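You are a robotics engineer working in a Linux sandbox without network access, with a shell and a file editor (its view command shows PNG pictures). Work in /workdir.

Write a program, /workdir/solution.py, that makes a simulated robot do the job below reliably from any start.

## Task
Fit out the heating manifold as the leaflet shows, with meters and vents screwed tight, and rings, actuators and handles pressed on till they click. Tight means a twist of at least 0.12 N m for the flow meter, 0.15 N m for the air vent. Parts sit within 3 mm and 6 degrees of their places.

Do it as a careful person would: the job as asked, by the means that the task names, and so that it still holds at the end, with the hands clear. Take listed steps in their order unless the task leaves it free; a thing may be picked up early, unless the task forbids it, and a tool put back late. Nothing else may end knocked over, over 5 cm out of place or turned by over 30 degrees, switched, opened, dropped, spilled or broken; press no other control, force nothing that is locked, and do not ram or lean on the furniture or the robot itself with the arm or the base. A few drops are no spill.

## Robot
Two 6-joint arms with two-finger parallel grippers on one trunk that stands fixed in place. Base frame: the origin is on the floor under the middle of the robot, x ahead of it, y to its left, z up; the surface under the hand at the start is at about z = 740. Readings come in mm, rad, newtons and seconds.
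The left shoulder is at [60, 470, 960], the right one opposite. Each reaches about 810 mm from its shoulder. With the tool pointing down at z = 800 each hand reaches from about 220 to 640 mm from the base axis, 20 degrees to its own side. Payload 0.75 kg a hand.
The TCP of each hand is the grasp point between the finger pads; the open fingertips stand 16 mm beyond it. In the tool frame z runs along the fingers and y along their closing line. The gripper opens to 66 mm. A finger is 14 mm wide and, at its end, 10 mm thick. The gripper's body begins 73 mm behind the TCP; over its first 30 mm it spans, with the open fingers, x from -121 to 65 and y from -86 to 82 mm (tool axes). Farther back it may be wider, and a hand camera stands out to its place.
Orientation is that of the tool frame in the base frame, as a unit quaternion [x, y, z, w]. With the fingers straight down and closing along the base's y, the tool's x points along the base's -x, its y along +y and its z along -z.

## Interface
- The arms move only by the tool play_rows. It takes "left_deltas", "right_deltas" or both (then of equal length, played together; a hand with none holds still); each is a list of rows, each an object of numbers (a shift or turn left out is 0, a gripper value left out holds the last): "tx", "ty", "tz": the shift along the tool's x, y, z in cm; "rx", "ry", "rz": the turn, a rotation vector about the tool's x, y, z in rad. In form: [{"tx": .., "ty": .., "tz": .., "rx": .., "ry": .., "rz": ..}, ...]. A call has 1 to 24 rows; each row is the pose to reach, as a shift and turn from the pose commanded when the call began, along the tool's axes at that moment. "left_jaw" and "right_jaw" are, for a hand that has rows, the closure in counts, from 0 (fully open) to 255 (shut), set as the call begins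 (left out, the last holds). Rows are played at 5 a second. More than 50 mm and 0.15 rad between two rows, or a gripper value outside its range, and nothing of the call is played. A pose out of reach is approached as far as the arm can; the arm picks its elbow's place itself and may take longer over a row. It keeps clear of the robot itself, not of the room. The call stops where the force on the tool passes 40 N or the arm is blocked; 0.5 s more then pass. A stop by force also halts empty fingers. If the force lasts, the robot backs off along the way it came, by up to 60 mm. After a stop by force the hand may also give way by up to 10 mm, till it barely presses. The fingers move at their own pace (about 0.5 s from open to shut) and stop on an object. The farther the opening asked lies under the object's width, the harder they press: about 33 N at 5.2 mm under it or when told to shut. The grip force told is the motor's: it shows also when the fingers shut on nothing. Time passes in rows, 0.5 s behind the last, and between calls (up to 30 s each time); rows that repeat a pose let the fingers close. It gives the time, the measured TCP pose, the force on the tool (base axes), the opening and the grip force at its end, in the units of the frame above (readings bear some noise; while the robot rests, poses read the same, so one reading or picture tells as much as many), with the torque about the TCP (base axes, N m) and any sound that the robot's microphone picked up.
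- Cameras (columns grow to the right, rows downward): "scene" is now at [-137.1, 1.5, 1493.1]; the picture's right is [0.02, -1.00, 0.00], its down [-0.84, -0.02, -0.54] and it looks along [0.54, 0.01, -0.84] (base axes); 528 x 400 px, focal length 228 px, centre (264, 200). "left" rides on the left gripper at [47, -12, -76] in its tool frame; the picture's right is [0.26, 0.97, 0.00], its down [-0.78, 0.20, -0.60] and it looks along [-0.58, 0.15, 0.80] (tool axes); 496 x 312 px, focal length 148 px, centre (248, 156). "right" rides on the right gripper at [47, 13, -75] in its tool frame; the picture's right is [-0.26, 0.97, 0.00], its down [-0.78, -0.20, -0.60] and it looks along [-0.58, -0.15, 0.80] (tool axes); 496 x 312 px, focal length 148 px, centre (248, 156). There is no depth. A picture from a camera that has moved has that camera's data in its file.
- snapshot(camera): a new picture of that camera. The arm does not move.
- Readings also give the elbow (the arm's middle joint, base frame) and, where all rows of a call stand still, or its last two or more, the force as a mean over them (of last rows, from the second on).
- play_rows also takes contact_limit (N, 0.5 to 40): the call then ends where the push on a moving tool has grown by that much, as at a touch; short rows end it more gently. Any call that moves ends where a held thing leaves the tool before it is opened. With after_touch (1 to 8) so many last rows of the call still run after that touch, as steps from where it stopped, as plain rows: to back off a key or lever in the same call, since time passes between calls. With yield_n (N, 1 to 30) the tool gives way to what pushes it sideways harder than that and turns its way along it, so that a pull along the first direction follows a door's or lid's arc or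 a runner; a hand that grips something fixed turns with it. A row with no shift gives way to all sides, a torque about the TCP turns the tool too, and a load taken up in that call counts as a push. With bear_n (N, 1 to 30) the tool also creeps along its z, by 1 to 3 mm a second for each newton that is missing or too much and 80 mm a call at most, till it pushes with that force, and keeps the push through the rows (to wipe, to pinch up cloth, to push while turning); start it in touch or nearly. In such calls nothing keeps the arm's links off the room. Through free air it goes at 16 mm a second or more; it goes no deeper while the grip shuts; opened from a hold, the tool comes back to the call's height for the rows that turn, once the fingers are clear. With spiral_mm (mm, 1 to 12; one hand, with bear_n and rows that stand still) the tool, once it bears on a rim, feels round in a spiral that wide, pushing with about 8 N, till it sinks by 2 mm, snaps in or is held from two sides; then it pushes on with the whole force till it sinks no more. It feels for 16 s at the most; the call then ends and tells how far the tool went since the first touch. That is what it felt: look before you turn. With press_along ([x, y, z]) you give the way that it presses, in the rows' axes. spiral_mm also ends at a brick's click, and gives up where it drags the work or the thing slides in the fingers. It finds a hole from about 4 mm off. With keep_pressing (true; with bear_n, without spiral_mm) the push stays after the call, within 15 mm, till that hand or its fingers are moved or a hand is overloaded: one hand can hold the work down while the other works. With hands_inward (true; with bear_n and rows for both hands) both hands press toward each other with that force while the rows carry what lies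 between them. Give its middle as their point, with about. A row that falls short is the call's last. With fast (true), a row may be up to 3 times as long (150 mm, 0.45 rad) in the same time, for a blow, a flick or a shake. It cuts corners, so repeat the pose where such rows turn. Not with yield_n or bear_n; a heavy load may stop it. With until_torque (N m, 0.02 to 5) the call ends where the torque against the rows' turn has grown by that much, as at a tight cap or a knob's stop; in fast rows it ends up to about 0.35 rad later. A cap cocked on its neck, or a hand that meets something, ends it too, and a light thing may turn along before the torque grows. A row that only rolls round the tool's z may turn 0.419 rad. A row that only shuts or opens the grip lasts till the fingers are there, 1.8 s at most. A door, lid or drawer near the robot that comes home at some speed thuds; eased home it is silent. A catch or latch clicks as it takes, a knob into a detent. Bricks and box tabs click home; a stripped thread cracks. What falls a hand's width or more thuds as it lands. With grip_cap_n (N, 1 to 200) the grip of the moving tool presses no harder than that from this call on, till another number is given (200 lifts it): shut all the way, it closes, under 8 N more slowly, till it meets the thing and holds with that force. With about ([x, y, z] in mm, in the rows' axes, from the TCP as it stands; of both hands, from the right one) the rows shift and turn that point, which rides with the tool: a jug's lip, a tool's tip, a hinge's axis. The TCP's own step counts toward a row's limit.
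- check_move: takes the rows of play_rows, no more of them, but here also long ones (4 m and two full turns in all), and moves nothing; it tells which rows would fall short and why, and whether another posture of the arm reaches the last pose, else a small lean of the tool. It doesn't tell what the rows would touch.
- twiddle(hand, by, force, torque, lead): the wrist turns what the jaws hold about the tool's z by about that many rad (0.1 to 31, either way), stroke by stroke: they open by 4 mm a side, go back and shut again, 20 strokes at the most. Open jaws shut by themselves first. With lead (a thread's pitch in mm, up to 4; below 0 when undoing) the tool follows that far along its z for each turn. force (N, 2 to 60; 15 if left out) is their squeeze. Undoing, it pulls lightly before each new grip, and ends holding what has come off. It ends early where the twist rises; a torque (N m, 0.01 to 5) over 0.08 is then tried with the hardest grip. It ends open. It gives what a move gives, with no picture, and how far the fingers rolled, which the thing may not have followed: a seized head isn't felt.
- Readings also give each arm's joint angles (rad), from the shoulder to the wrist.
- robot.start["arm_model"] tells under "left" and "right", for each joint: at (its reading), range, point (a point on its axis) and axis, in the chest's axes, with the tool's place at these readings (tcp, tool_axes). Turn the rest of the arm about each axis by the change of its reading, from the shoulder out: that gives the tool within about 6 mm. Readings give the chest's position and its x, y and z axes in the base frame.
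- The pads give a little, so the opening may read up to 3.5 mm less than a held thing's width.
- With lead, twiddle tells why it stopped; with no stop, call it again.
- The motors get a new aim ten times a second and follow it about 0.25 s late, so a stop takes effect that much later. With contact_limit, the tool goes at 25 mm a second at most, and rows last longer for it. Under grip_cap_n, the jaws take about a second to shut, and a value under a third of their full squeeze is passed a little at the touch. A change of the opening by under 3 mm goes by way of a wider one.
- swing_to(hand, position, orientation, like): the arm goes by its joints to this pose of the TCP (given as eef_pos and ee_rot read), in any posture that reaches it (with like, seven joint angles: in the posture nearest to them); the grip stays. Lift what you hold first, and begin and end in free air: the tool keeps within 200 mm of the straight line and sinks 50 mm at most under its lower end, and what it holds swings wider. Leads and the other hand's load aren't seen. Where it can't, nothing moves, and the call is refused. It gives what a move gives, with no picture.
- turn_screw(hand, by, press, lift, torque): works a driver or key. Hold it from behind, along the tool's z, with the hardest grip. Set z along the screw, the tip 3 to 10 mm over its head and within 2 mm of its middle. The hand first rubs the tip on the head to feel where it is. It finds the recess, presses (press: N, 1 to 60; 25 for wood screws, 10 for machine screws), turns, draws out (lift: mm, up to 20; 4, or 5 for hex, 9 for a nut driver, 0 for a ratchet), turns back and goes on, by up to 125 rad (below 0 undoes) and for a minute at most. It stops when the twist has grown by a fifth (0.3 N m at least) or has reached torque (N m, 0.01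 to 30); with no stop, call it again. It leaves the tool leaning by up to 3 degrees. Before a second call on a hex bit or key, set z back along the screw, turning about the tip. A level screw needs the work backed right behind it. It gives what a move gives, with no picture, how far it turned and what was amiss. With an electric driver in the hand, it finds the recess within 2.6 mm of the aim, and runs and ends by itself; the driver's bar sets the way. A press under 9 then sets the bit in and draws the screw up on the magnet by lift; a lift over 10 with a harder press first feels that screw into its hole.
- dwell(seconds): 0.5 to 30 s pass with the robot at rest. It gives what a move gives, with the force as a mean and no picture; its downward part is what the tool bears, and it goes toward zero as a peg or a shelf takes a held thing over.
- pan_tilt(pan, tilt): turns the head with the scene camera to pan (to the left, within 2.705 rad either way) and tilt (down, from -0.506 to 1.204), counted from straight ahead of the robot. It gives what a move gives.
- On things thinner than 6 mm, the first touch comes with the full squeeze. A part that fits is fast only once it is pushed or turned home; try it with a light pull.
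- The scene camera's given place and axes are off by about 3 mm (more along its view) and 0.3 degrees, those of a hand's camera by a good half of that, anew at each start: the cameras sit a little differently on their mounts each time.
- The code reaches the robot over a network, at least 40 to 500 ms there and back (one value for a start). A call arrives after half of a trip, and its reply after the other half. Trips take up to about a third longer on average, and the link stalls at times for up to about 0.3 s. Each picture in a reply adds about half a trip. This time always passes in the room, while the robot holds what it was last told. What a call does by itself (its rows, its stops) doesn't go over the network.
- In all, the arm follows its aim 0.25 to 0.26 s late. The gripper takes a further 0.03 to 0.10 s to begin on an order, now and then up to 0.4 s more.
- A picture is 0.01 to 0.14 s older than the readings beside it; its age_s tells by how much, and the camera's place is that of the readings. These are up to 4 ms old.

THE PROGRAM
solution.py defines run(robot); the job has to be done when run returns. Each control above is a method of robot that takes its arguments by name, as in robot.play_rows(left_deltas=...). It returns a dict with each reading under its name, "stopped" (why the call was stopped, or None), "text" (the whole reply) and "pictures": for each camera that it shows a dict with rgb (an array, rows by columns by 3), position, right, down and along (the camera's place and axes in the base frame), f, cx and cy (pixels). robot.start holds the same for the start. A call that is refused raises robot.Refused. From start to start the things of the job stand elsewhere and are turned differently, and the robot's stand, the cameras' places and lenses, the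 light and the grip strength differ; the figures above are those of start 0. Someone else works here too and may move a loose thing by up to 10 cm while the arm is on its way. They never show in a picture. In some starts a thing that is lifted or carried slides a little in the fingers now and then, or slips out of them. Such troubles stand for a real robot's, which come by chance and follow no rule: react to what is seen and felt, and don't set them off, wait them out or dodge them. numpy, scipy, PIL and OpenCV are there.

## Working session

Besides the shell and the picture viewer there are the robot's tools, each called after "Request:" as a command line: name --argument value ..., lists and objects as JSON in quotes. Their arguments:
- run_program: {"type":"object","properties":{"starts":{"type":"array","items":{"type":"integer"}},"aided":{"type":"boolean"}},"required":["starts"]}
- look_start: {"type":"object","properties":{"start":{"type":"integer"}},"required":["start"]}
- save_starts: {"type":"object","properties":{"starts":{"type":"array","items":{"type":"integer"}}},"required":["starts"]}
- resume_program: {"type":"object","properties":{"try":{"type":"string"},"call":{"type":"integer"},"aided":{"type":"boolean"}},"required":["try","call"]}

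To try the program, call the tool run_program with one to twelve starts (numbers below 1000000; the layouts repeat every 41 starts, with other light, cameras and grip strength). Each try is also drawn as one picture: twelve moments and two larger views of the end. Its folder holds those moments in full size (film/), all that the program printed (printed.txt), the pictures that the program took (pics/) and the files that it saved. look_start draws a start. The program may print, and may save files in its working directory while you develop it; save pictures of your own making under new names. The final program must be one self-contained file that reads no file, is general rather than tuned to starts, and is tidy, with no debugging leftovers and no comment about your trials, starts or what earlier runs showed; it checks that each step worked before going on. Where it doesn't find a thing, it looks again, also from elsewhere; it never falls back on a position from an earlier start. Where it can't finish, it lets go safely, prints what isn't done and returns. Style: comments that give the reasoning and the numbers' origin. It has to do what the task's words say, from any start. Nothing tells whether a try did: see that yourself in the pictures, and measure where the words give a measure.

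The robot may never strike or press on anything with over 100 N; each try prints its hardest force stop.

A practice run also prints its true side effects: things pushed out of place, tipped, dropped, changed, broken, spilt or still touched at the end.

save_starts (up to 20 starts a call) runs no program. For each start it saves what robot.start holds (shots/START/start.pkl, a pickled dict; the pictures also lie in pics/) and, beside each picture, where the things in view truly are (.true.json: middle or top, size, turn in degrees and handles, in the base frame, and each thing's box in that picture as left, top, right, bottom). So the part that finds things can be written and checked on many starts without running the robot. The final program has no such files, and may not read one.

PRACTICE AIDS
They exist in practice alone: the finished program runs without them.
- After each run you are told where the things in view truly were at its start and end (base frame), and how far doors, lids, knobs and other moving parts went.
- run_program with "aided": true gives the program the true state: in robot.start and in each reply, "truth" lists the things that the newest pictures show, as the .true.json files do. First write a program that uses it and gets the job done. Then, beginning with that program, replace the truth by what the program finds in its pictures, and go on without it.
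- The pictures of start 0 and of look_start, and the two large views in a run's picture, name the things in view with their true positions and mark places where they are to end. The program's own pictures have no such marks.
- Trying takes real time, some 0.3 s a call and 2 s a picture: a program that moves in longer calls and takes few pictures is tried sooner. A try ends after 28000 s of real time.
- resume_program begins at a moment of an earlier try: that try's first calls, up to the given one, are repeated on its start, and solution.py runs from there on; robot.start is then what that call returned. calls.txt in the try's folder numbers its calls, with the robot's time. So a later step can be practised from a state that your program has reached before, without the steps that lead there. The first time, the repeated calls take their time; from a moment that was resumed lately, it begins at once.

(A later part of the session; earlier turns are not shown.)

```bash
cd /workdir; head -c 29000 src/h_work.py
```

```text
from g_plan import *  # DEV

# ---------------------------------------------------------------- handling a part

class Load:
    """A part between the fingers. They fix its y and keep its axis square to y; it may still slide and swivel."""

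    def __init__(self, kind, held, width):
        self.kind, self.width = kind, width
        self.pose = self.gripped = held       # in the tool frame: as known now, and as expected from the grip
        self.spreads = np.array([0.9, 0.9, 0.03])

    def moved(self, change):
        """The gripped pose after a slide along the tool's x and z and a swivel about its y."""
        return pose(self.gripped[:3, 3] + [change[0], 0, change[1]], turn(change[2] * EY) @ self.gripped[:3, :3])

    def observe(self, eyes, view):
        """Corrects the pose by a picture; returns whether that showed the part."""
        slid = [self.pose @ pose(share * self.kind.length * EZ) for share in (-0.25, 0.25)]
        swivelled = [self.pose @ pose(np.zeros(3), turn(by * EY)) for by in (-0.4, 0.4, np.pi)]
        s = eyes.best_reading(view, self.kind, view.tool @ np.array([self.pose, *slid, *swivelled]))
        if s.seen < 0.5:
            return False
        if self.kind is not RING and s.axis @ (view.tool @ self.gripped)[:3, 2] < -0.5:      # it was taken end for end
            self.gripped = self.gripped @ pose(np.zeros(3), turn(np.pi * EY))
        axes, expected = view.tool[:3, :3], view.tool @ self.gripped
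        slides, swivel = axes[:, [0, 2]], np.cross(axes[:, 1], expected[:3, 2])
        axis = -s.axis if self.kind is RING and s.axis @ expected[:3, 2] < 0 else s.axis
        weight = np.zeros((3, 3))
        weight[:2, :2], weight[2, 2] = slides.T @ s.weight @ slides, swivel @ s.axis_weight @ swivel + 1e-3
        seen = np.append(np.linalg.solve(weight[:2, :2], slides.T @ s.weight @ (s.middle - expected[:3, 3])),
                         np.arctan2(axis @ swivel, axis @ expected[:3, 2]))
        if misfit(seen, np.linalg.inv(np.linalg.inv(weight) + np.diag(self.spreads ** 2))) > 20:
            self.spreads = np.array([5.0, 5.0, 0.25])      # it has slid, so the picture knows better
        self.pose = self.moved(np.linalg.solve(weight + np.diag(self.spreads ** -2), weight @ seen))
        return True


class WayIn:
    """The line along which a held part comes to its seat, turned as in a given frame."""

    def __init__(self, scene, arm, seat, frame):
        self.scene, self.arm, self.seat, self.load = scene, arm, seat, arm.load
        self.local, self.axis = inverse(scene.manifold.pose) @ frame, scene.seat_pose(seat)[:3, 2]

    def goal(self, out):
        """The tool pose at which the part is this far out of its place."""
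        return shifted(self.scene.manifold.pose @ self.local, out * self.axis) @ inverse(self.load.pose)

    def hooked(self, depth, up, tilt):
        """The tool pose at which a tilted cap has its upper rim so far over the pipe, and so much too high."""
        level = self.goal(self.seat.entry - depth) @ self.load.pose
        return shifted(tipped(level, tilt), up * EZ) @ inverse(self.load.pose)

    def remaining(self):
        return (self.arm.tool @ self.load.pose - self.scene.seat_pose(self.seat))[:3, 3] @ self.axis

    def resistance(self):
        return self.arm.force @ self.axis


class Stuck(Trouble):
    """A part didn't go in, and is still in the fingers."""


class Hands:
    """The steps that the job is made of. Each checks its outcome and raises Trouble if that is wrong."""

    def __init__(self, robot):
        self.robot, self.scene = robot, Scene()
        self.arms = [Arm(robot, "left"), Arm(robot, "right")]
        self.planner = Planner(self.scene, self.arms)
        self.parked = set()
        self.last_seen = {}      # for each kind, where a part of it was last in a hand
        self.suspects = []       # points at which something may have gone astray

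    # -------- getting there

    def way_up(self, arm, q, heights):
        """Joint readings from q upward, 10 mm apart, and the index of the first from which the hand may travel."""
        poses = shifted(arm.true(q), np.arange(10, 260, 10)[:, None] * EZ)
        ups = arm.joints(poses)
        straight = np.cumprod(arm.reaches(poses) & (ups[:, 2] > 0.52) & (np.abs(ups - np.vstack([q, ups[:-1]])) < 0.3).all(1))
        way = np.vstack([q, ups[straight > 0]])
        # Where the arm is too short to go on straight up, the shoulder lifts it as a whole.
        way = np.vstack([way, way[-1] - np.outer(0.016 * np.arange(1, 31), np.eye(6)[1])])
        free = heights.free_to_travel(arm.true(way), arm)
        return way, int(free.argmax()) if free.any() else len(way) - 1

    def travel(self, arm, goal, descend=True):
        """Goes up, over and (with descend) straight down to a pose; the other arm first makes way."""
        for other in self.arms:
            if other is not arm:
                self.park(other)
        self.parked.discard(arm)
        self.go_over(arm, goal, descend)

    def go_over(self, arm, goal, descend):
        if not arm.reaches(goal):
            raise Trouble("a pose is out of reach")
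        heights = Heights(self.scene.solids())
        (up, i), (down, j) = (self.way_up(arm, q, heights) for q in (arm.q, arm.joints(goal)))
        for extra in range(0, 30, 2):
            rise, fall = up[:i + extra + 1], down[:j + extra + 1]
            over = np.linspace(rise[-1], fall[-1], 40)
            if heights.free_to_travel(arm.true(over), arm).all():
                break
        else:
            raise Trouble("there is no free way")
        distances, rotations = apart(arm.true(over[:-1]), arm.true(over[1:]))
        over = np.linspace(over[0], over[-1], int(max(distances.max() / 32, rotations.max() / 0.1) * 39) + 2)
        # The top is held for a row, so that the lagging arm doesn't cut the corner on its way down.
        fall = fall if descend else fall[j:]
        stopped = arm.follow(np.vstack([rise[2::2], over, *([fall[-1], fall[:-1:2][::-1]] if len(fall) > 1 else [])]))
        self.feel_load(arm)
        if stopped:
            raise Trouble("the way was stopped: %s" % stopped)

    def park(self, arm):
        """High up in front of its own shoulder, an arm is clear of the other one and of everything on the table."""
        if arm not in self.parked:
            self.go_over(arm, pointing_down([330, arm.shoulder[1] * 1.06, 1060]), True)
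            self.parked.add(arm)

    def hover(self, arm, goal):
        """Goes to where the hand's camera has a good view of what lies at the goal, and takes a picture."""
        backed = shifted(goal, -np.outer([70, 45, 20], goal[:3, 2]))
        backed = backed[arm.reaches(backed) & (apply(backed, BODY)[..., 0].min(-1) > TRUNK_FRONT + 10)]
        self.travel(arm, [*backed, goal][0], descend=False)
        return arm.look()

    def look_over(self, point, yaw=0.0, back=0.0, arm=None, search=True):
        """Takes in a picture of a point from above. With yaw 0 the camera looks away from the arm's shoulder."""
        arm = arm or min(self.arms, key=lambda arm: norm(arm.shoulder - point))
        outward = unit((point - arm.shoulder) * [1, 1, 0])
        yaw += np.arctan2(*outward[1::-1])
        # The camera looks 36 degrees past the fingers, so they hang before the point; if that is too far out, nearer in.
        poses = np.array([pointing_down([*(point - back * heading(yaw) - inward * outward)[:2], max(point[2] + 90, TABLE_Z + 135)],
                                        yaw, lean * outward) for inward in [*range(0, 200, 20), -40, -80] for lean in (0.0, 0.3)])
        poses = poses[arm.reaches(poses) & (Heights(self.scene.solids()).gap(apply(poses, BODY), 4) > -60)]
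        if not len(poses):
            return None
        if not arm.load:
            arm.aim_jaws(FULL_OPENING)
        self.travel(arm, poses[0], descend=False)
        view = arm.look()
        self.scene.observe(view, search)
        return view

    def rise(self, arm):
        """Goes straight up till the hand is free to travel; returns why it was stopped, or None."""
        way, top = self.way_up(arm, arm.q, Heights(self.scene.solids()))
        return arm.follow(way[np.r_[1:top:2, top]]) if top else None

    # -------- taking and leaving

    def feel_load(self, arm):
        if arm.load and arm.opening < 3:
            kind, arm.load = arm.load.kind, None
            self.last_seen[kind] = arm.tool[:3, 3] * [1, 1, 0] + TABLE_Z * EZ
            raise Trouble("the %s slipped out" % kind.name)

    def best_tool(self, arm, heights, frames, held, span, away=STRAIGHT_UP):
        """Of the frames that a part may take, the one that suits the hand best, and the opening to work with."""
        tools = frames @ inverse(held)
        for eased in range(3):
            costs = self.planner.rate([arm], heights, tools, span, away, eased)[0] + 0.1 * apart(tools, arm.tool)[1]
            best = costs.argmin()
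            if np.isfinite(costs[best]):
                room = heights.room(tools[best:best + 1], span, eased)[0]
                return frames[best], min(span + 2 * heights.PLAY[room - 1], FULL_OPENING)
        raise Trouble("there is no room for the hand")

    def sight(self, thing, view):
        """Takes in a picture that has to show the thing."""
        before = thing.sightings[-1]
        self.scene.observe(view)
        if thing.sightings[-1] is before or thing not in self.scene.things:
            thing.belief -= 1
            self.scene.tidy()
            raise Trouble("the %s isn't where it was" % thing.kind.name)

    def pick(self, plan):
        arm, thing, kind = plan.arm, plan.thing, plan.thing.kind
        grasp, held, width, span, _ = plan.grasp
        seat = self.scene.seat_around(thing)
        self.last_seen[kind] = thing.middle

        def choose(frames):
            if not len(frames):
                raise Trouble("the %s lies otherwise than it seemed" % kind.name)
            return self.best_tool(arm, Heights(self.scene.solids([thing], seat)), frames, inverse(grasp), span,
                                  self.planner.away_from(seat))

        # Should this fail, the next plan will rather try another way.
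        self.planner.setbacks.append(plan.frame @ grasp)
        arm.aim_jaws(FULL_OPENING)
        view = self.hover(arm, plan.frame @ grasp)
        thing.doubt()
        self.sight(thing, view)
        frame, _ = choose(frames_of(kind, thing.pose))
        # A second look from just over the part: it is sharper, and someone may have moved the part meanwhile.
        tips = finger_points(frame @ grasp, width)[:, 2].min()
        self.travel(arm, shifted(frame @ grasp, max(apply(frame, kind.points)[:, 2].max() + 8 - tips, 22) * EZ))
        self.sight(thing, arm.look())
        frames = frames_of(kind, thing.pose)
        frame, opening = choose(frames[apart(frames, frame)[1] < 0.45])
        goal = frame @ grasp
        self.planner.setbacks[-1] = goal
        arm.aim_jaws(opening)
        arm.settle(shifted(goal, (arm.tool[2, 3] - goal[2, 3]) * EZ), EZ, 1.0)
        if arm.opening > opening + 2:
            arm.stay()
        stopped = arm.move(goal, 8)
        if not stopped:
            arm.settle(goal, EZ, 1.0)
        thing.doubt(touched=True)
        if stopped or arm.tool[2, 3] - goal[2, 3] > 3.5:
            raise Trouble("the fingers met something on their way to the %s" % kind.name)
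        arm.grip(0)
        # The pads give by up to 3.5 mm, and a hexagon is 3.5 mm narrower over its flats.
        if not -5.5 < arm.opening - width < 2.5:
            closed = arm.opening
            arm.grip(opening)
            thing.belief -= 1.5
            raise Trouble("the fingers closed to %.0f mm on the %s, not to %.0f" % (closed, kind.name, width))
        # Closing squares the part up with the pads; what remains of the hand's miss is a slide and a swivel.
        load, missed = Load(kind, inverse(held), width), inverse(arm.tool) @ goal @ inverse(held)
        slide, swivel = missed[:3, 3] - load.pose[:3, 3], rotvec(missed[:3, :3] @ load.pose[:3, :3].T)[1]
        load.pose = load.gripped = load.moved([slide[0], slide[2], swivel])
        if thing.axis[2] < 0.999 or span != width:
            load.spreads = np.array([1.3, 1.3, 0.07])
        arm.load = load
        self.scene.forget(thing)
        self.lift(arm, seat)
        self.planner.setbacks.pop()

    def drag(self, plan):
        """The pads grip better than the table does, so a part under a pressing fingertip comes along."""
        arm, thing, planned = plan.arm, plan.thing, plan.thing.middle
        arm.aim_jaws(FULL_OPENING)
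        self.travel(arm, shifted(plan.start, 25 * EZ))
        thing.doubt()
        self.sight(thing, arm.look())
        start = shifted(plan.start, thing.middle - planned)
        self.planner.setbacks.append(start)
        arm.grip(0)
        arm.move(shifted(start, 6 * EZ), 6)
        arm.settle(shifted(start, 6 * EZ), EZ, 1.0)
        path = arm.joints(shifted(start, np.r_[np.zeros(5), np.linspace(0, 1, 15)][:, None] * plan.shift + 2 * EZ))
        arm.follow(path, bear_n=3, press_along=(-start[2, :3]).tolist())
        self.rise(arm)
        self.scene.forget(thing)
        self.look_over(thing.middle + plan.shift / 2)

    def lift(self, arm, seat):
        """Takes the load up, first drawing it out of a seat or from under the manifold if it lies there."""
        if seat:
            shifts = [(seat.mouth + 10) * self.scene.seat_pose(seat)[:3, 2]]
        else:
            heights, points = Heights(self.scene.solids()), apply(arm.tool @ arm.load.pose, arm.load.kind.points)
            shifts = [reach * heading(azimuth) for reach in range(0, 70, 10) for azimuth in np.arange(12) * 30 * DEG]
            shift = next((s for s in shifts if heights.gap(points + s + 45 * EZ, 0) > 0 and self.planner.rate(
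                [arm], heights, shifted(arm.tool, s + 15 * EZ)[None], arm.load.width, pose(45 * EZ), 1) < np.inf), 0 * EZ)
            shifts = [15 * EZ, shift + 15 * EZ] if shift.any() else [24 * EZ]
        stopped = any(arm.move(goal, 8) for goal in [shifted(arm.tool, s) for s in shifts]) or self.rise(arm)
        self.feel_load(arm)
        if stopped:
            raise Trouble("the lift was stopped: %s" % arm.stopped)

    def let_go(self, arm, opening):
        arm.restate_command()
        arm.grip(opening)
        arm.load = None

    def set_down(self, arm, rest):
        load, kind = arm.load, arm.load.kind
        frame, _ = self.best_tool(arm, Heights(self.scene.solids()), frames_of(kind, rest), load.pose, load.width)
        view = self.hover(arm, frame @ inverse(load.pose))
        self.scene.observe(view)
        load.observe(self.scene.eyes, view)
        heights = Heights(self.scene.solids())
        if heights.gap(apply(rest, kind.points), 2) < -2:
            raise Trouble("the place for the %s is taken" % kind.name)
        frame, opening = self.best_tool(arm, heights, frames_of(kind, rest), load.pose, load.width)
        goal = frame @ inverse(load.pose)
        self.travel(arm, shifted(goal, 14 * EZ))
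        # The soft arm turns 1.5 mm too many into a touch of 2 N or so.
        if not arm.move(shifted(goal, -1.5 * EZ), 4) and arm.tool[2, 3] > goal[2, 3] + 1.8:
            arm.settle(goal, EZ, 4.0)
        self.feel_load(arm)
        self.let_go(arm, opening + 4)
        self.scene.expect(kind, rest)
        self.last_seen[kind] = rest[:3, 3]
        self.rise(arm)

    def put_away(self, arm, avoid=None):
        """Sets the load down at the best place that its grip allows."""
        load, kind, heights = arm.load, arm.load.kind, Heights(self.scene.solids())
        places = self.planner.resting_places(heights, kind, kind.rests, arm, avoid)
        # At worst it is let go just as it hangs under upright fingers, when these or it are nearly down.
        for cost, rest in places[::3]:
            hanging = pointing_down(0 * EZ, np.arctan2(*(rest[:3, 3] - arm.shoulder)[1::-1])) @ load.pose
            up = max(-apply(hanging, kind.points)[:, 2].min(), FINGER_TIP + 4) - kind.lowest(rest[:3, :3])
            places.append((cost + 8, shifted(hanging, rest[:3, 3] + up * EZ)))
        costs = [cost + self.planner.rate([arm], heights, frames_of(kind, rest) @ inverse(load.pose), load.width).min()
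                 for cost, rest in places]
        if not np.isfinite(costs).any():
            raise Trouble("there is no place for the %s" % kind.name)
        self.set_down(arm, places[np.argmin(costs)][1])

    # -------- fitting

    def aim(self, arm, high):
        """Finds the manifold and the load anew in a picture, and returns whether the load showed.

        From high up, the hand looks on till the manifold is sure.
        """
        view = arm.look()
        self.scene.observe(view, search=False)
        showed = arm.load is not None and arm.load.observe(self.scene.eyes, view)
        for yaw in (0.0, 1.0, -1.0, 2.0) * high:
            if self.scene.manifold.missed == 0 and self.scene.manifold.agreeing >= 2:
                return showed
            self.look_over(apply(self.scene.manifold.pose, [[-90, 0, 100]])[0], yaw, 60, arm, search=False)
        if high:
            raise Trouble("the manifold isn't where it was")
        return showed

    def line_up(self, arm, seat):
        """Brings the load before its seat, by pictures from two heights; returns its way in and the opening to let go with."""
        scene, load, showed = self.scene, arm.load, False
        scene.manifold.doubt(1.0)
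        for high in (True, False):
            frame, opening = self.best_tool(arm, Heights(scene.solids(bare=seat)), frames_of(seat.kind, scene.seat_pose(seat)),
                                            load.pose, load.width, self.planner.away_from(seat))
            way = WayIn(scene, arm, seat, frame)
            self.travel(arm, way.goal(seat.mouth + 12 + 6 * high), descend=not high)
            showed |= self.aim(arm, high)
        if not showed or angle((arm.tool @ load.pose)[:3, 2], frame[:3, 2]) > 0.6:
            self.planner.setbacks.append(way.goal(0))
            raise Trouble("the %s isn't in the fingers as it was thought to be" % seat.kind.name)
        return way, opening

    def probe(self, arm, seat, way):
        """One try at the way in. It goes in stages, since 6 mm too far on a rim are only some 10 N on the soft arm."""
        arm.move(way.goal(seat.mouth + 4.5), 4)
        arm.settle(way.goal(seat.mouth + 4.5), way.axis, 0.5, 2.0)
        self.trace("over", arm, way.remaining())  # DEV
        if way.remaining() > seat.mouth + 6.5 and way.resistance() > 10:
            self.suspects.append(self.scene.seat_pose(seat)[:3, 3])
            raise Trouble("something is in the way of the %s" % seat.name)
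        for out in sorted({max(out, seat.thread) for out in (seat.mouth - 5.5, seat.entry - 5.5, 0)}, reverse=True):
            arm.move(way.goal(out), 6 if out > seat.entry - 7 and way.remaining() < seat.mouth else 3)
            self.feel_load(arm)
            self.trace("stage %d" % out, arm, way.remaining())  # DEV
            if way.remaining() > out + (1.5 if way.resistance() > 7.5 else 3):
                return

    def press_in(self, arm, seat, way):
        """Sets an upright part in; where it meets a rim, the robot's spiral feels for the hole."""
        self.probe(arm, seat, way)
        push = dict(press_along=(-way.axis @ arm.tool[:3, :3]).tolist())
        if way.remaining() > seat.thread + 2.5 and not arm.clicked:
            arm.stay(2, bear_n=12, spiral_mm=4.5, **push)
            self.trace("spiral", arm, way.remaining())  # DEV
        for force in (14, 20, 26) * seat.clicks:
            if not arm.clicked and way.remaining() < 6:
                arm.stay(6, bear_n=force, **push)
                self.trace("push %d" % force, arm, way.remaining())  # DEV

    def slip_on(self, arm, seat, way):
        """Puts a cap on as one does a lid: tilted, its upper rim is hooked over the pipe, which then guides it.

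        A level push strays up and down by 2 mm, which is several times the cap's play.
        """
        tilt = CAP_TILT
        for up in (2.5, 4.0, 1.5):
            arm.move(way.hooked(-4.5, up, tilt), 4)
            arm.settle(way.hooked(-4.5, up, tilt), way.axis, 0.8, 2.0)
            self.trace("over, tilt %.2f lean %.0f %s" % (tilt, angle(arm.tool[:3, 2], -EZ) / DEG, arm.side), arm, way.remaining())  # DEV
            # In till the sides touch; down till the rim bears with some 5 N; then level, and on over the pipe's end.
            for stage in np.array([[(-4.5, up, tilt), (6, up, tilt), (6.5, -3.5, tilt)], [(6.5, -3.5, tilt), (7, -3.5, tilt / 2), (10, -3, 0)]]):
                arm.follow(arm.joints(np.array([way.hooked(*at) for a, b in zip(stage, stage[1:]) for at in np.linspace(a, b, 6)[1:]])))
                self.trace("stage", arm, way.remaining())  # DEV
            self.feel_load(arm)
            if way.remaining() < seat.entry - 6:
                # Pushed 3.5 mm too far it is home, and the manifold, which slides at 10 N, stays.
                arm.follow(arm.joints(np.array([way.hooked(*at) for at in np.linspace((10, -3, 0), (seat.entry + 3.5, 0, 0), 7)[1:]])))
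                self.trace("home", arm, way.remaining())  # DEV
                return

    def fit(self, arm, seat):
        load, near = arm.load, seat.thread + 2.5
        way, opening = self.line_up(arm, seat)
        arm.clicked = False
        (self.slip_on if seat.kind is CAP else self.press_in)(arm, seat, way)
        self.scene.manifold.doubt(1.5)
        self.feel_load(arm)
        # A part that stands further out than this may be cocked in its hole.
        if not (arm.clicked if seat.clicks else way.remaining() < near):
            short = way.remaining()
            self.planner.setbacks.append(way.goal(0))
            arm.move(way.goal(seat.mouth + 10), 6)
            load.spreads = np.maximum(load.spreads, [2.0, 2.0, 0.08])
            raise Stuck("the %s stuck %.0f mm short" % (seat.name, short))
        self.let_go(arm, opening)
        seat.filled, seat.done = True, seat.clicks
        self.rise(arm)

    def sits(self, seat, allowed):
        """Whether pictures show a part in its seat, at most so far out; and all that they show of it."""
        scene, sightings, outs, weights = self.scene, [], [], []
        for yaw in (0.0, 1.3, -1.3, 2.2):
            view = self.look_over(scene.seat_pose(seat)[:3, 3], yaw, 70, search=False)
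            t = scene.seat_pose(seat)
            cocked = pose(7 * EZ, turn(np.vstack([0 * EZ, 0.45 * heading(np.arange(4) * np.pi / 2)])))
            s = view and scene.eyes.best_reading(view, seat.kind, [t, *(t @ cocked)])
            if not s or s.seen < 0.5:
                continue
            sightings.append(s)
            # Where on the seat's axis the part is seen, if it is on that axis.
            axis, miss = t[:3, 2], s.middle - t[:3, 3]
            out = axis @ s.weight @ miss / misfit(axis, s.weight)
            self.trace("inspect seen %.2f out %.1f sd %.1f off %.1f tilt %.0f" % (s.seen, out, misfit(axis, s.weight) ** -0.5, misfit(s.middle - t[:3, 3] - out * axis, loosened(s.weight, 1.0)), angle(s.axis, axis) / DEG), seat)  # DEV
            if misfit(miss - out * axis, loosened(s.weight, 1.0)) < 12 and angle(s.axis, axis) < 0.25:
                outs.append(out)
                weights.append(misfit(axis, s.weight))
                if np.average(outs, weights=weights) + (yaw < 2) * sum(weights) ** -0.5 < allowed:
                    return True, sightings
        return False, sightings

    def inspect(self, seat):
        """Makes sure that a part sits in its place, or on its thread; if it doesn't, it counts as loose again."""
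        well, sightings = self.sits(seat, 2.6 + 1.6 * seat.thread)
        if not well:
            seat.filled = seat.done = False
            seat.turned, self.last_seen[seat.kind] = 0.0, self.scene.seat_pose(seat)[:3, 3]
            self.suspects.append(self.last_seen[seat.kind])
            if sightings:
                self.scene.expect(seat.kind, min(sightings, key=lambda s: s.blur).pose)
            raise Trouble("the %s doesn't sit in its place" % seat.name)

    def stroke_range(self, heights, arm, tool, width):
        """The joints for the start of the longest clockwise roll that has room, and that roll's length."""
        q = np.tile(arm.joints(tool), (109, 1))
        q[:, 5] = arm.sign * np.linspace(-2.7, 2.7, 109)
        room = heights.room(arm.true(q), width)
        for least in (3, 2, 1):
            # For each roll, how many more follow it without a break.
            runs = np.array([np.cumprod(room[i:i + 55] >= least).sum() for i in range(len(q))])
            if runs.max() > (30 if least > 1 else 8):
                break
        else:
            raise Trouble("there is no room to turn")
        return q[runs.argmax()], 0.05 * (runs.max() - 1)

    def tighten(self, seat):
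        """Screws a part down by strokes of the wrist, with the fingers straight over its top."""
        scene, kind = self.scene, seat.kind
        # The width held and the TCP's height over the foot. A meter is held just over its hexagon,
        # since a weak grip slips on its thin tube at little more than the twist that is asked for.
        width, hold = (19.5, 45) if kind is METER else (30.4, 59)

        def grip_point():
            return scene.seat_pose(seat)[:3, 3] + (hold - kind.length / 2) * EZ

        arm = min(self.arms, key=lambda arm: norm(arm.shoulder - grip_point()))
        q, stroke = self.stroke_range(Heights(scene.solids(bare=seat)), arm, pointing_down(grip_point()), width)
        arm.aim_jaws(FULL_OPENING)
        self.travel(arm, arm.true(q), descend=False)
        self.aim(arm, False)
        goal = pose(grip_point(), arm.true(q)[:3, :3])
        above = shifted(goal, (kind.length + seat.thread + 3 + FINGER_TIP - hold) * EZ)
        arm.grip(width + 8)
        arm.move(above)
        arm.settle(above, EZ, 1.0)
        if not arm.move(goal, 8):
            arm.settle(goal, EZ)
        # The wrist's own friction shows in the torque; the readings while the part is loose tell how much.
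        loose, snug, limit = [0.06], [], seat.turned + 4.5 * 2 * np.pi

        def tight():
            """Readings scatter by 0.03 N m, so one has to be far over the mark, a few well over it, or many just over it."""
            return any(len(snug) >= least and np.mean(snug[-count:]) > factor * seat.torque
                       for least, count, factor in ((2, 1, 2.3), (4, 3, 1.6), (12, 8, 1.1)))

        while not tight() and seat.turned < limit and len(snug) < 20:
            arm.grip(0)
            # The fingertips may catch a meter's hexagon, which is up to 6.5 mm wider.
            opening = max(width, arm.opening) + 8
            if not -4.5 < arm.opening - width < 7:
                arm.grip(opening)
                raise Trouble("the fingers missed the %s" % seat.name)
            left = stroke
            while not tight() and left > 0.05:
                # The thread has three turns; then the twist rises within half a rad, so that bit goes in short steps.
                if snug:
                    went = arm.roll(min(0.12, left), 0.13)
                else:
                    went = arm.roll(left, 0.3 if seat.turned + left < 17 else 0.12, until_torque=seat.torque)
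                twist = arm.moment[2] - np.median(loose)
                if arm.stopped or twist > 0.6 * seat.torque:
                    snug.append(max(twist, 0))
                elif len(snug) < 3 or max(twist, *snug[-2:]) < 0.6 * seat.torque:
                    loose, snug = loose + [arm.moment[2]], []
                else:
                    snug.append(twist)
                # Fingers that slip for long work their way off the part, so they take it anew after 0.6 rad.
                seat.turned, left = seat.turned + went, min(left - max(went, 0.05), 0.6 if snug else np.inf)
                note("twist", round(seat.turned, 2), round(arm.moment[2], 3), arm.stopped and "STOP", arm.reply[arm.side + "_finger_force"], arm.robot.yaw(kind, arm))  # DEV
            self.let_go(arm, opening)
            if not tight():
                arm.roll((q[5] - arm.q[5]) * arm.sign, 0.4)
        scene.manifold.doubt(1.5)
        self.rise(arm)
        if not tight():
            raise Trouble("the %s doesn't get tight" % seat.name)
        if seat.turned < 16 and not self.sits(seat, 2.6)[0]:
            raise Trouble("the %s got tight before its three turns" % seat.name)

    def trace(self, *words):  # DEV
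        pass  # DEV
```

```bash
cd /workdir; tail -c +29001 src/h_work.py; cat src/i_job.py; cat devrun.py
```

```text
from h_work import *  # DEV

# ---------------------------------------------------------------- the job

class NotFound(Exception):
    """The kit could not be made out, so nothing more can be done."""


class Job(Hands):
    ATTEMPTS = 20      # troubles that one seat may meet before the job is given up

    def __init__(self, robot):
        super().__init__(robot)
        self.searches = 0
        self.sought = dict.fromkeys(KINDS, 0)      # how many parts of each kind have been sought in vain
        self.troubles = (Trouble, robot.Refused, np.linalg.LinAlgError)

    # -------- finding everything

    def survey_poses(self, arm, seed, count=16):
        """Varied postures high over the arm's side of the table: the calibration needs every joint moved widely."""
        random, heights, found = np.random.default_rng(seed), Heights(self.scene.solids()), []
        while len(found) < count:
            position = random.uniform([280, -520 if arm.sign > 0 else -80, 940], [520, 120 if arm.sign > 0 else 440, 1000])
            outward = np.arctan2(*(position - arm.shoulder)[1::-1])
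            lean = random.uniform(0, 0.6) * heading(random.uniform(0, 2 * np.pi))
            t = pointing_down(position, outward + random.uniform(-2.6, 2.6), lean)
            ahead = position + t[:3, 2] * (position[2] - TABLE_Z) / -t[2, 2]
            if arm.reaches(t) and abs(arm.joints(t)[3]) < 1.6 and ahead[0] > 300 and heights.free_to_travel(t[None], arm)[0]:
                found.append(arm.joints(t))
        return arm.true(np.array(sorted(found, key=lambda q: q[5])))

    def survey_views(self, seed):
        views = []
        for arm in self.arms:
            for t in self.survey_poses(arm, seed):
                try:
                    self.travel(arm, t)
                    views.append(arm.look())
                except self.troubles as trouble:
                    note("survey:", trouble)
        return views

    def survey(self, calibrating):
        """Finds the kit afresh, at first also calibrating the arms; if that fails, takes more pictures from elsewhere."""
        views, self.scene.located = [], False
        for seed in range(3):
            views += self.survey_views(seed)
            if calibrating:
                pairs, miss = calibrate(self.arms, views)
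                note("calibration: %d pairs agree, to %.2f mm" % (pairs, miss))
                if pairs < 600 or miss > 1.2:
                    continue
                self.scene.table_edge = cloth_edge(views)
            self.scene.things = []
            for view in views:
                self.scene.observe(view)
            if self.scene.locate():
                self.find_leaflet()
                return
        raise NotFound("the manifold and the board were not found")

    def find_leaflet(self):
        """Looks behind the kit, where the leaflet's corners are to be expected, till both have shown."""
        for yaw, y in itertools.product((0.0, 0.7, -0.7), (-470, -50)):
            if not self.scene.leaflet_feet():
                self.look_over(apply(self.scene.board.pose, [[180, y, 0]])[0], yaw, 110)

    def search(self, kind):
        """Looks all over the work area, outward from where a part of this kind was last, till none is missing."""
        board, manifold = self.scene.board.pose, self.scene.manifold.pose
        points = np.vstack([apply(board, [[x, y, 0] for y in (-200, -60, 80, 220, 340) for x in (-130, 10, 150)]),
                            apply(manifold, [[x, y, 0] for x in (-90, 30, 150) for y in (-140, 0, 130)])])
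        last, yaw = self.last_seen.get(kind, board[:3, 3]), (0.0, 1.6, -1.6, 2.6)[self.searches % 4]
        self.searches += 1
        for point in [last] + sorted(points, key=lambda point: norm(point - last)):
            self.look_over(point, yaw, 30)
            # What has been seen just once is looked at from other sides, which either bears it out or not.
            for side in (1.2, -1.2):
                for thing in self.scene.parts(kind):
                    if thing.belief < 1.5:
                        self.look_over(thing.middle, yaw + side, 30)
            if self.scene.missing(kind) <= 0:
                return

    def take_stock(self):
        """A part that has gone astray may lie in the way, so it is sought at once, though only once."""
        while self.suspects:
            point = self.suspects.pop()
            for yaw in (0.0, 1.3):
                self.look_over(point, yaw, 60)
        for kind in KINDS:
            if self.scene.missing(kind) > self.sought[kind]:
                note("looking for a %s" % kind.name)
                self.search(kind)
            self.sought[kind] = max(0, self.scene.missing(kind))

    # -------- going on

    def advance(self, seat, attempt):
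        """Takes the next step toward a finished seat."""
        if seat.filled:
            self.inspect(seat)
            if seat.thread:
                self.tighten(seat)
            seat.done = True
            return
        self.take_stock()
        plan = self.planner.next_step(seat)
        if plan is None:
            for thing in self.scene.parts(seat.kind):
                thing.doubt()
                self.look_over(thing.middle, attempt % 3 - 1.0)
            if self.scene.missing(seat.kind) > 0 or attempt % 4 == 3:
                self.search(seat.kind)
            raise Trouble("no %s could be got at" % seat.kind.name)
        note("%s: the %s arm goes for the %s at %s" % (seat.name, plan.arm.side, plan.thing.kind.name, plan.thing.middle.round()))
        if isinstance(plan, Drag):
            self.drag(plan)
            return
        self.pick(plan)
        if plan.rest is not None:
            self.set_down(plan.arm, plan.rest)
        elif plan.seat is None:
            self.put_away(plan.arm, plan.avoid)
        else:
            try:
                self.fit(plan.arm, seat)
            except Stuck as trouble:
                note(trouble)
                self.fit(plan.arm, seat)

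    def recover(self):
        """Brings the hands back to free air, empty, and looks at what is under them."""
        for arm in self.arms:
            if arm not in self.parked:
                if arm.jaw == 255 and not arm.load:
                    arm.grip(arm.opening + 8)
                self.rise(arm)
        if self.scene.lost:
            self.survey(calibrating=False)
        for arm in self.arms:
            if arm.load:
                self.feel_load(arm)
                self.put_away(arm)
            if arm not in self.parked:
                arm.aim_jaws(FULL_OPENING)
                arm.stay(3)
                self.scene.observe(arm.look())

    def complete(self, seat):
        """Works at a seat till it is done, or has met too many troubles."""
        attempt, shaken = 0, False
        self.planner.setbacks = []
        for _ in range(3 * self.ATTEMPTS):
            if seat.done or attempt == self.ATTEMPTS:
                break
            try:
                if shaken or self.scene.lost:
                    self.recover()
                    shaken = False
                self.advance(seat, attempt)
            except self.troubles as trouble:
                note(trouble)
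                attempt, shaken = attempt + 1, True
        return seat.done

    def work(self):
        self.survey(calibrating=True)
        if all(self.complete(seat) for seat in self.scene.seats):
            # What merely sits in or on its place may have been shifted by the later steps.
            for seat in self.scene.seats:
                if seat.kind in (THERMOMETER, CAP):
                    seat.done = False
                    self.complete(seat)

    def withdraw(self):
        """Leaves the hands empty and clear of the work, whatever has gone before."""
        for _ in range(3):
            try:
                if self.scene.located and any(arm.load or arm.jaw == 255 for arm in self.arms):
                    self.recover()
                for arm in self.arms:
                    self.park(arm)
                return
            except (NotFound, *self.troubles) as trouble:
                note(trouble)


def run(robot):
    job = Job(robot)
    try:
        job.work()
    except NotFound as trouble:
        note(trouble)
    finally:
        job.withdraw()
        for seat in job.scene.seats:
            if not seat.done:
                print("not done:", seat.name)
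"""practice wrapper: logs, records pictures with the truth, checkpoints"""
import os; os.environ['OMP_NUM_THREADS']=os.environ['OPENBLAS_NUM_THREADS']='1'
from dev import *
import a_base,b_arm,c_calib,d_kit,e_net,f_scene,g_plan,h_work,i_job,traceback,copy
from i_job import *
cv2.setNumThreads(1)
NAMES=['flow meter','lock ring','valve insert','valve actuator','air vent','dial thermometer','blue wing handle','red wing handle','inlet cap']
class S: robot=None; job=None; pics=0; board=None; known=[]; off=np.zeros(3)
def dnote(*w): log('[%d p%d t%.0f c%.0f]'%(S.robot.n,S.pics,S.robot.last['clock'],time.process_time()),*w)
for m in (a_base,b_arm,c_calib,d_kit,e_net,f_scene,g_plan,h_work,i_job): m.note=dnote
_look=Arm.look
def look(a):
    v=_look(a); v.truth=S.robot.truth; sc=S.job.scene; S.pics+=1; v.number=S.pics
    with open('views.pkl','ab') as f: pickle.dump(dict(png=cv2.imencode('.png',v.rgb)[1],f=v.f,q=v.q,side=a.side,opening=a.opening,truth=v.truth,call=S.robot.n,tag='near' if sc.located else 'survey',
        held=a.load and (a.load.kind.index,a.load.gripped,a.load.pose),filled=[s.filled+s.done for s in sc.seats],manifold=copy.copy(sc.manifold.state),boardstate=copy.copy(sc.board.state),
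        things=[(t.mark,t.pose,t.belief) for t in sc.things if t.kind]),f)
    return v
Arm.look=look
def truth_propose(eyes,v):
    out=[]; T=list(v.truth)
    if not S.job.scene.located:
        B=pose([S.board[0]-.5,S.board[1],740]); M=B@pose([0,-437,0],turn(-np.pi/2*EZ))
        out+=[Sighting(m,apply(F,[p])[0]) for F,ms in((B,BOARD_MARKS),(M,MANIFOLD_MARKS)) for m,p in [(m,p[:3,3] if p.ndim>1 else p) for m,p in ms]]
    for t in T:
        c=np.array(t['centre'],float)
        if t['name'] in NAMES:
            k=NAMES.index(t['name']); w=heading(np.array(t['yaw']*DEG)); a=t['tilt']*DEG
            if t['tilt']<8 or t['tilt']>172: out.append(Sighting(k,c,EZ*np.sign(np.cos(a)),w))
            elif k in(6,7): out+=[Sighting(k,c,R@EZ,R@w) for R in [turn(heading(np.array(t['yaw']*DEG+np.pi/2*j))*a) for j in range(4)]]
            else: out+=[Sighting(k,c,heading(z)*np.sin(a)+EZ*np.cos(a)) for z in np.arange(6)*np.pi/3]
        elif 'pack' in t['name']: out.append(Sighting(PACK,c))
    if S.leaflet:
        t=S.leaflet; a=t['yaw']*DEG; e,b=heading(np.array(a)),heading(np.array(a+np.pi/2)); out+=[Sighting(CORNER,np.array(t['centre'])*[1,1,0]-g*e*210-b*96.5+740*EZ,g*e) for g in(1,-1)]
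    return [s for s in out if v.shows(s.middle,450)]
def checkpoint(job):
    sc=job.scene; os.makedirs('ck',exist_ok=True)
    st=dict(arms=[(a.shoulder,a.mount,a.unknowns,a.command,a.command_known,a.jaw,a in job.parked) for a in job.arms],seats=[(s.filled,s.done) for s in sc.seats],fix=[(f.state,f.weight) for f in(sc.manifold,sc.board)],edge=sc.table_edge,
            things=[{k:v for k,v in t.__dict__.items() if k not in('scene','kind')} for t in sc.things],board=S.board,leaflet=S.leaflet)
    pickle.dump(st,open('ck/%d.pkl'%S.robot.n,'wb'))
def restore(job,path):
    st=pickle.load(open(path,'rb')); sc=job.scene; S.board,S.leaflet=st['board'],st['leaflet']
    for a,(sh,m,u,c,k,j,p) in zip(job.arms,st['arms']):
        a.shoulder,a.mount=sh,m; a.calibrate(u); a.read(S.robot.start); a.command,a.command_known,a.jaw=c,k,j
        if p: job.parked.add(a)
    for s,(f,d) in zip(sc.seats,st['seats']): s.filled,s.done=f,d
    for f,(s,w) in zip((sc.manifold,sc.board),st['fix']): f.state,f.weight=s,w
    sc.table_edge=st['edge']; sc.located=True
    for d in st['things']: t=Thing.__new__(Thing); t.__dict__.update(d); t.scene=sc; t.kind=KINDS[t.mark] if t.mark<PORT else None; sc.things.append(t)
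def truth_of(kind,p):
    c=[t for t in S.robot.truth or [] if t['name']==NAMES[kind.index]]
    return min(c,key=lambda t:norm(t['centre']-p)) if c else None
Rec.yaw=lambda r,kind,arm:(lambda t:t and (t['yaw'],t['centre'][2]))(truth_of(kind,arm.tool[:3,3]))
def tell(tag,arm):
    if not arm.load: return
    p=(arm.tool@arm.load.pose); t=truth_of(arm.load.kind,p[:3,3]); ch=arm.load.pose[:3,3]-arm.load.gripped[:3,3]
    dnote('  ',tag,'w %.1f'%arm.opening,'slid',ch[[0,2]].round(1),'%.1f'%(apart(arm.load.pose,arm.load.gripped)[1]/DEG),*(('true-est',(t['centre']-p[:3,3]).round(1),'tilt',t['tilt'],'%.0f'%(angle(p[:3,2],EZ)/DEG)) if t else ()))
class DevJob(Job):
    def advance(s,seat,n):
        checkpoint(s)
        if S.robot.n>S.limit or s.scene.seats.index(seat)>=S.seats: raise SystemExit
        super().advance(seat,n)
        if seat.done:
            p=s.scene.seat_pose(seat)[:3,3]; t=truth_of(seat.kind,p); dnote('DONE',seat.name,*(((t['centre']-p).round(1),t['tilt']) if t else ()))
    def trace(s,tag,arm,left=None):
        if left is None:
            p=s.scene.seat_pose(arm)[:3,3]; t=truth_of(arm.kind,p); dnote('  ',tag,*(((t['centre']-p).round(1),t['tilt']) if t else ()))
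        else: tell('%s left %.1f F %s'%(tag,left,arm.force.round()),arm)
    def survey(s,calibrating):
        if S.resume and calibrating: return restore(s,S.resume)
        if not calibrating: dnote('RESURVEY',s.scene.manifold.missed,s.scene.board.missed)
        super().survey(calibrating); sc=s.scene; pickle.dump([(a.shoulder,a.mount,a.unknowns) for a in s.arms],open('cal.pkl','wb'))
        dnote('board',sc.board.state,'manifold',sc.manifold.state,'edge',sc.table_edge,'parts',[len(sc.parts(k)) for k in KINDS],'weak',[(t.mark,t.middle.round().tolist(),round(t.belief,1)) for t in sc.things if t.belief<2],'corner',[(t.middle.round().tolist(),t.axis.round(2).tolist()) for t in sc.things if t.mark==CORNER])
    def aim(s,arm,high):
        r=super().aim(arm,high); tell('aim %s marks %d %s'%('' if r else 'UNSEEN',s.scene.manifold.agreeing,s.scene.manifold.state*[1,1,57.3]),arm); return r
    def let_go(s,arm,o): tell('release',arm); super().let_go(arm,o)
def go(robot,resume=None,limit=4000,seats=99,cheat=False,practice=False):
    t0=time.time(); robot=S.robot=Rec(robot); S.resume,S.limit,S.seats=resume,limit,seats; T=robot.truth or []
    S.board=next((t['centre'] for t in T if t['name']=='manifold kit board'),None); S.leaflet=next((t for t in T if t['name']=='manifold leaflet'),None)
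    if resume: robot.start['pictures']=None; init=Arm.__init__
    if cheat: Eyes.propose=truth_propose
    try:
        if resume:
            def arm_init(a,r,side): a.robot,a.side,a.jaw,a.load,a.clicked=r,side,0,None,False; Kinematics.__init__(a,side,[0,0,0],np.eye(4))
            Arm.__init__=arm_init
        job=S.job=(Practice if practice else DevJob)(robot)
        if not resume:
            if T: robot.pan_tilt(pan=2.5,tilt=0.0); robot.snapshot(camera='scene')
            robot.pan_tilt(pan=-.35,tilt=.8)
            if cheat and (S.board is None or S.leaflet is None):
                for t in json_truth(): S.board=t['centre'] if t['name']=='manifold kit board' else S.board; S.leaflet=t if t['name']=='manifold leaflet' else S.leaflet
        job.work(); job.withdraw()
    except SystemExit: pass
    except Exception: log(traceback.format_exc())
    dnote('END real %.0f s; not done:'%(time.time()-t0),[s.name for s in S.job.scene.seats if not s.done][:2])
def json_truth():
    s=int(os.getcwd().split('start')[-1]); s=100+(s-100)%41; D=pickle.load(open('/workdir/data/A%d.pkl'%s,'rb')); return D['first']+[t for v in D['views'] for t in v['truth']]
class Practice(DevJob):
    W=np.array([1.2,.7,1.8,3,1.2,2.6,.5,.5,1.8])
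    def shuffle(s,rng):
        sc,P=s.scene,s.planner; T=[t for t in sc.parts() if t.belief>1]
        w=np.array([s.W[t.mark]*(.25 if t.axis[2]<-.7 else 1.5 if t.axis[2]<.7 else 1) for t in T]); th=T[rng.choice(len(T),p=w/w.sum())]; kind=th.kind
        g=P.square[kind]; c,F=P.takings(th,g); c=c+g['cost']
        if not np.isfinite(c).any(): return
        lean=np.arccos(-(F@g['tool'])[...,2,2].clip(-1,1)); want=rng.choice([90,115,180],p=[.4,.3,.3] if th.axis[2]>.7 else [.1,.1,.8] if kind in(ACTUATOR,THERMOMETER,CAP,INSERT,BLUE_HANDLE,RED_HANDLE) else [.6,.4,0])
        b=np.unravel_index((c*.5-(4*g['tool'][:,2,2] if want>100 else 1.5*np.nan_to_num(lean))+rng.uniform(0,1.2,c.shape)).argmin(),c.shape); arm=s.arms[b[0]]
        dnote('shuffle',kind.name,th.middle.round(),'tilt %.0f'%(angle(th.axis,EZ)/DEG)); P.setbacks=[]; s.pick(Plan(0,th,arm,g[b[1]],F[b])); load=arm.load
        v=arm.look(); load.observe(sc.eyes,v); H=Heights(sc.solids())
        for rep in range(4):
            spot=apply(sc.board.pose,[[rng.uniform(-130,120),rng.uniform(-190,230),0]])[0]
            tools=np.array([pointing_down(spot,rng.uniform(0,7),rng.uniform(0,1.05)**.5*heading(np.array(rng.uniform(0,7)))) for _ in range(500)]); tools[:,:2,3]+=rng.normal(0,40,(500,2))
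            pts=np.concatenate([apply(tools@load.pose,kind.points),finger_points(tools,load.width+8)],1); tools=shifted(tools,(2.5-H.gap(pts,1))[:,None]*EZ); part=tools@load.pose
            high=apply(part,kind.points)[...,2].min(1)-754; cost=P.rate([arm],H,tools,load.width,eased=1)[0]*.15+np.abs(np.arccos(part[:,2,2].clip(-1,1))/DEG-want)/20+np.maximum(high-12,0)/12+9*(part[:,0,3]<sc.table_edge+70)
            if cost.min()<7: break
        else: return s.put_away(arm)
        s.travel(arm,tools[cost.argmin()]); p=arm.tool@load.pose; t=truth_of(kind,p[:3,3]); a=p[:3,2]; tilt=angle(a,EZ)/DEG
        with open('hints.pkl','ab') as f: pickle.dump(dict(call=S.robot.n,k=kind.index,pose=p,tilt=tilt,truth=t),f)
        s.let_go(arm,min(66,load.width+16)); s.rise(arm); y=rng.uniform(0,7)
        for j in range(3): s.look_over(p[:3,3]*[1,1,0]+760*EZ,(y+2.1*j+np.pi)%(2*np.pi)-np.pi,rng.uniform(0,110),arm if norm(arm.shoulder-p[:3,3])<680 else None)
        t=truth_of(kind,p[:3,3]); u=min(sc.parts(kind),key=lambda u:norm(u.middle-p[:3,3]),default=None)
        dnote('   lies',kind.name,'want',want,'let go at %.0f'%tilt,'true',t and t['tilt'],*(('seen %.0f'%(angle(u.axis,EZ)/DEG),'off %.0f'%norm(u.middle-t['centre']),'turned %.0f'%(angle(u.axis*[1,1,0],a*[1,1,0])/DEG)) if u and t else ()))
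    def work(s):
        s.survey(True); rng=np.random.default_rng(int(os.getcwd().split('start')[-1]))
        for seat in s.scene.seats:
            if seat.kind is CAP:
                s.ATTEMPTS=4; s.complete(seat)
        for seat in s.scene.seats:
            if seat.filled: seat.filled=seat.done=False; s.scene.expect(CAP,s.scene.seat_pose(seat))
        for i in range(200):
            if S.robot.n>S.limit: break
            try:
                try: s.shuffle(rng)
                except s.troubles as e: dnote(e); s.recover()
            except s.troubles as e: dnote(e)
```

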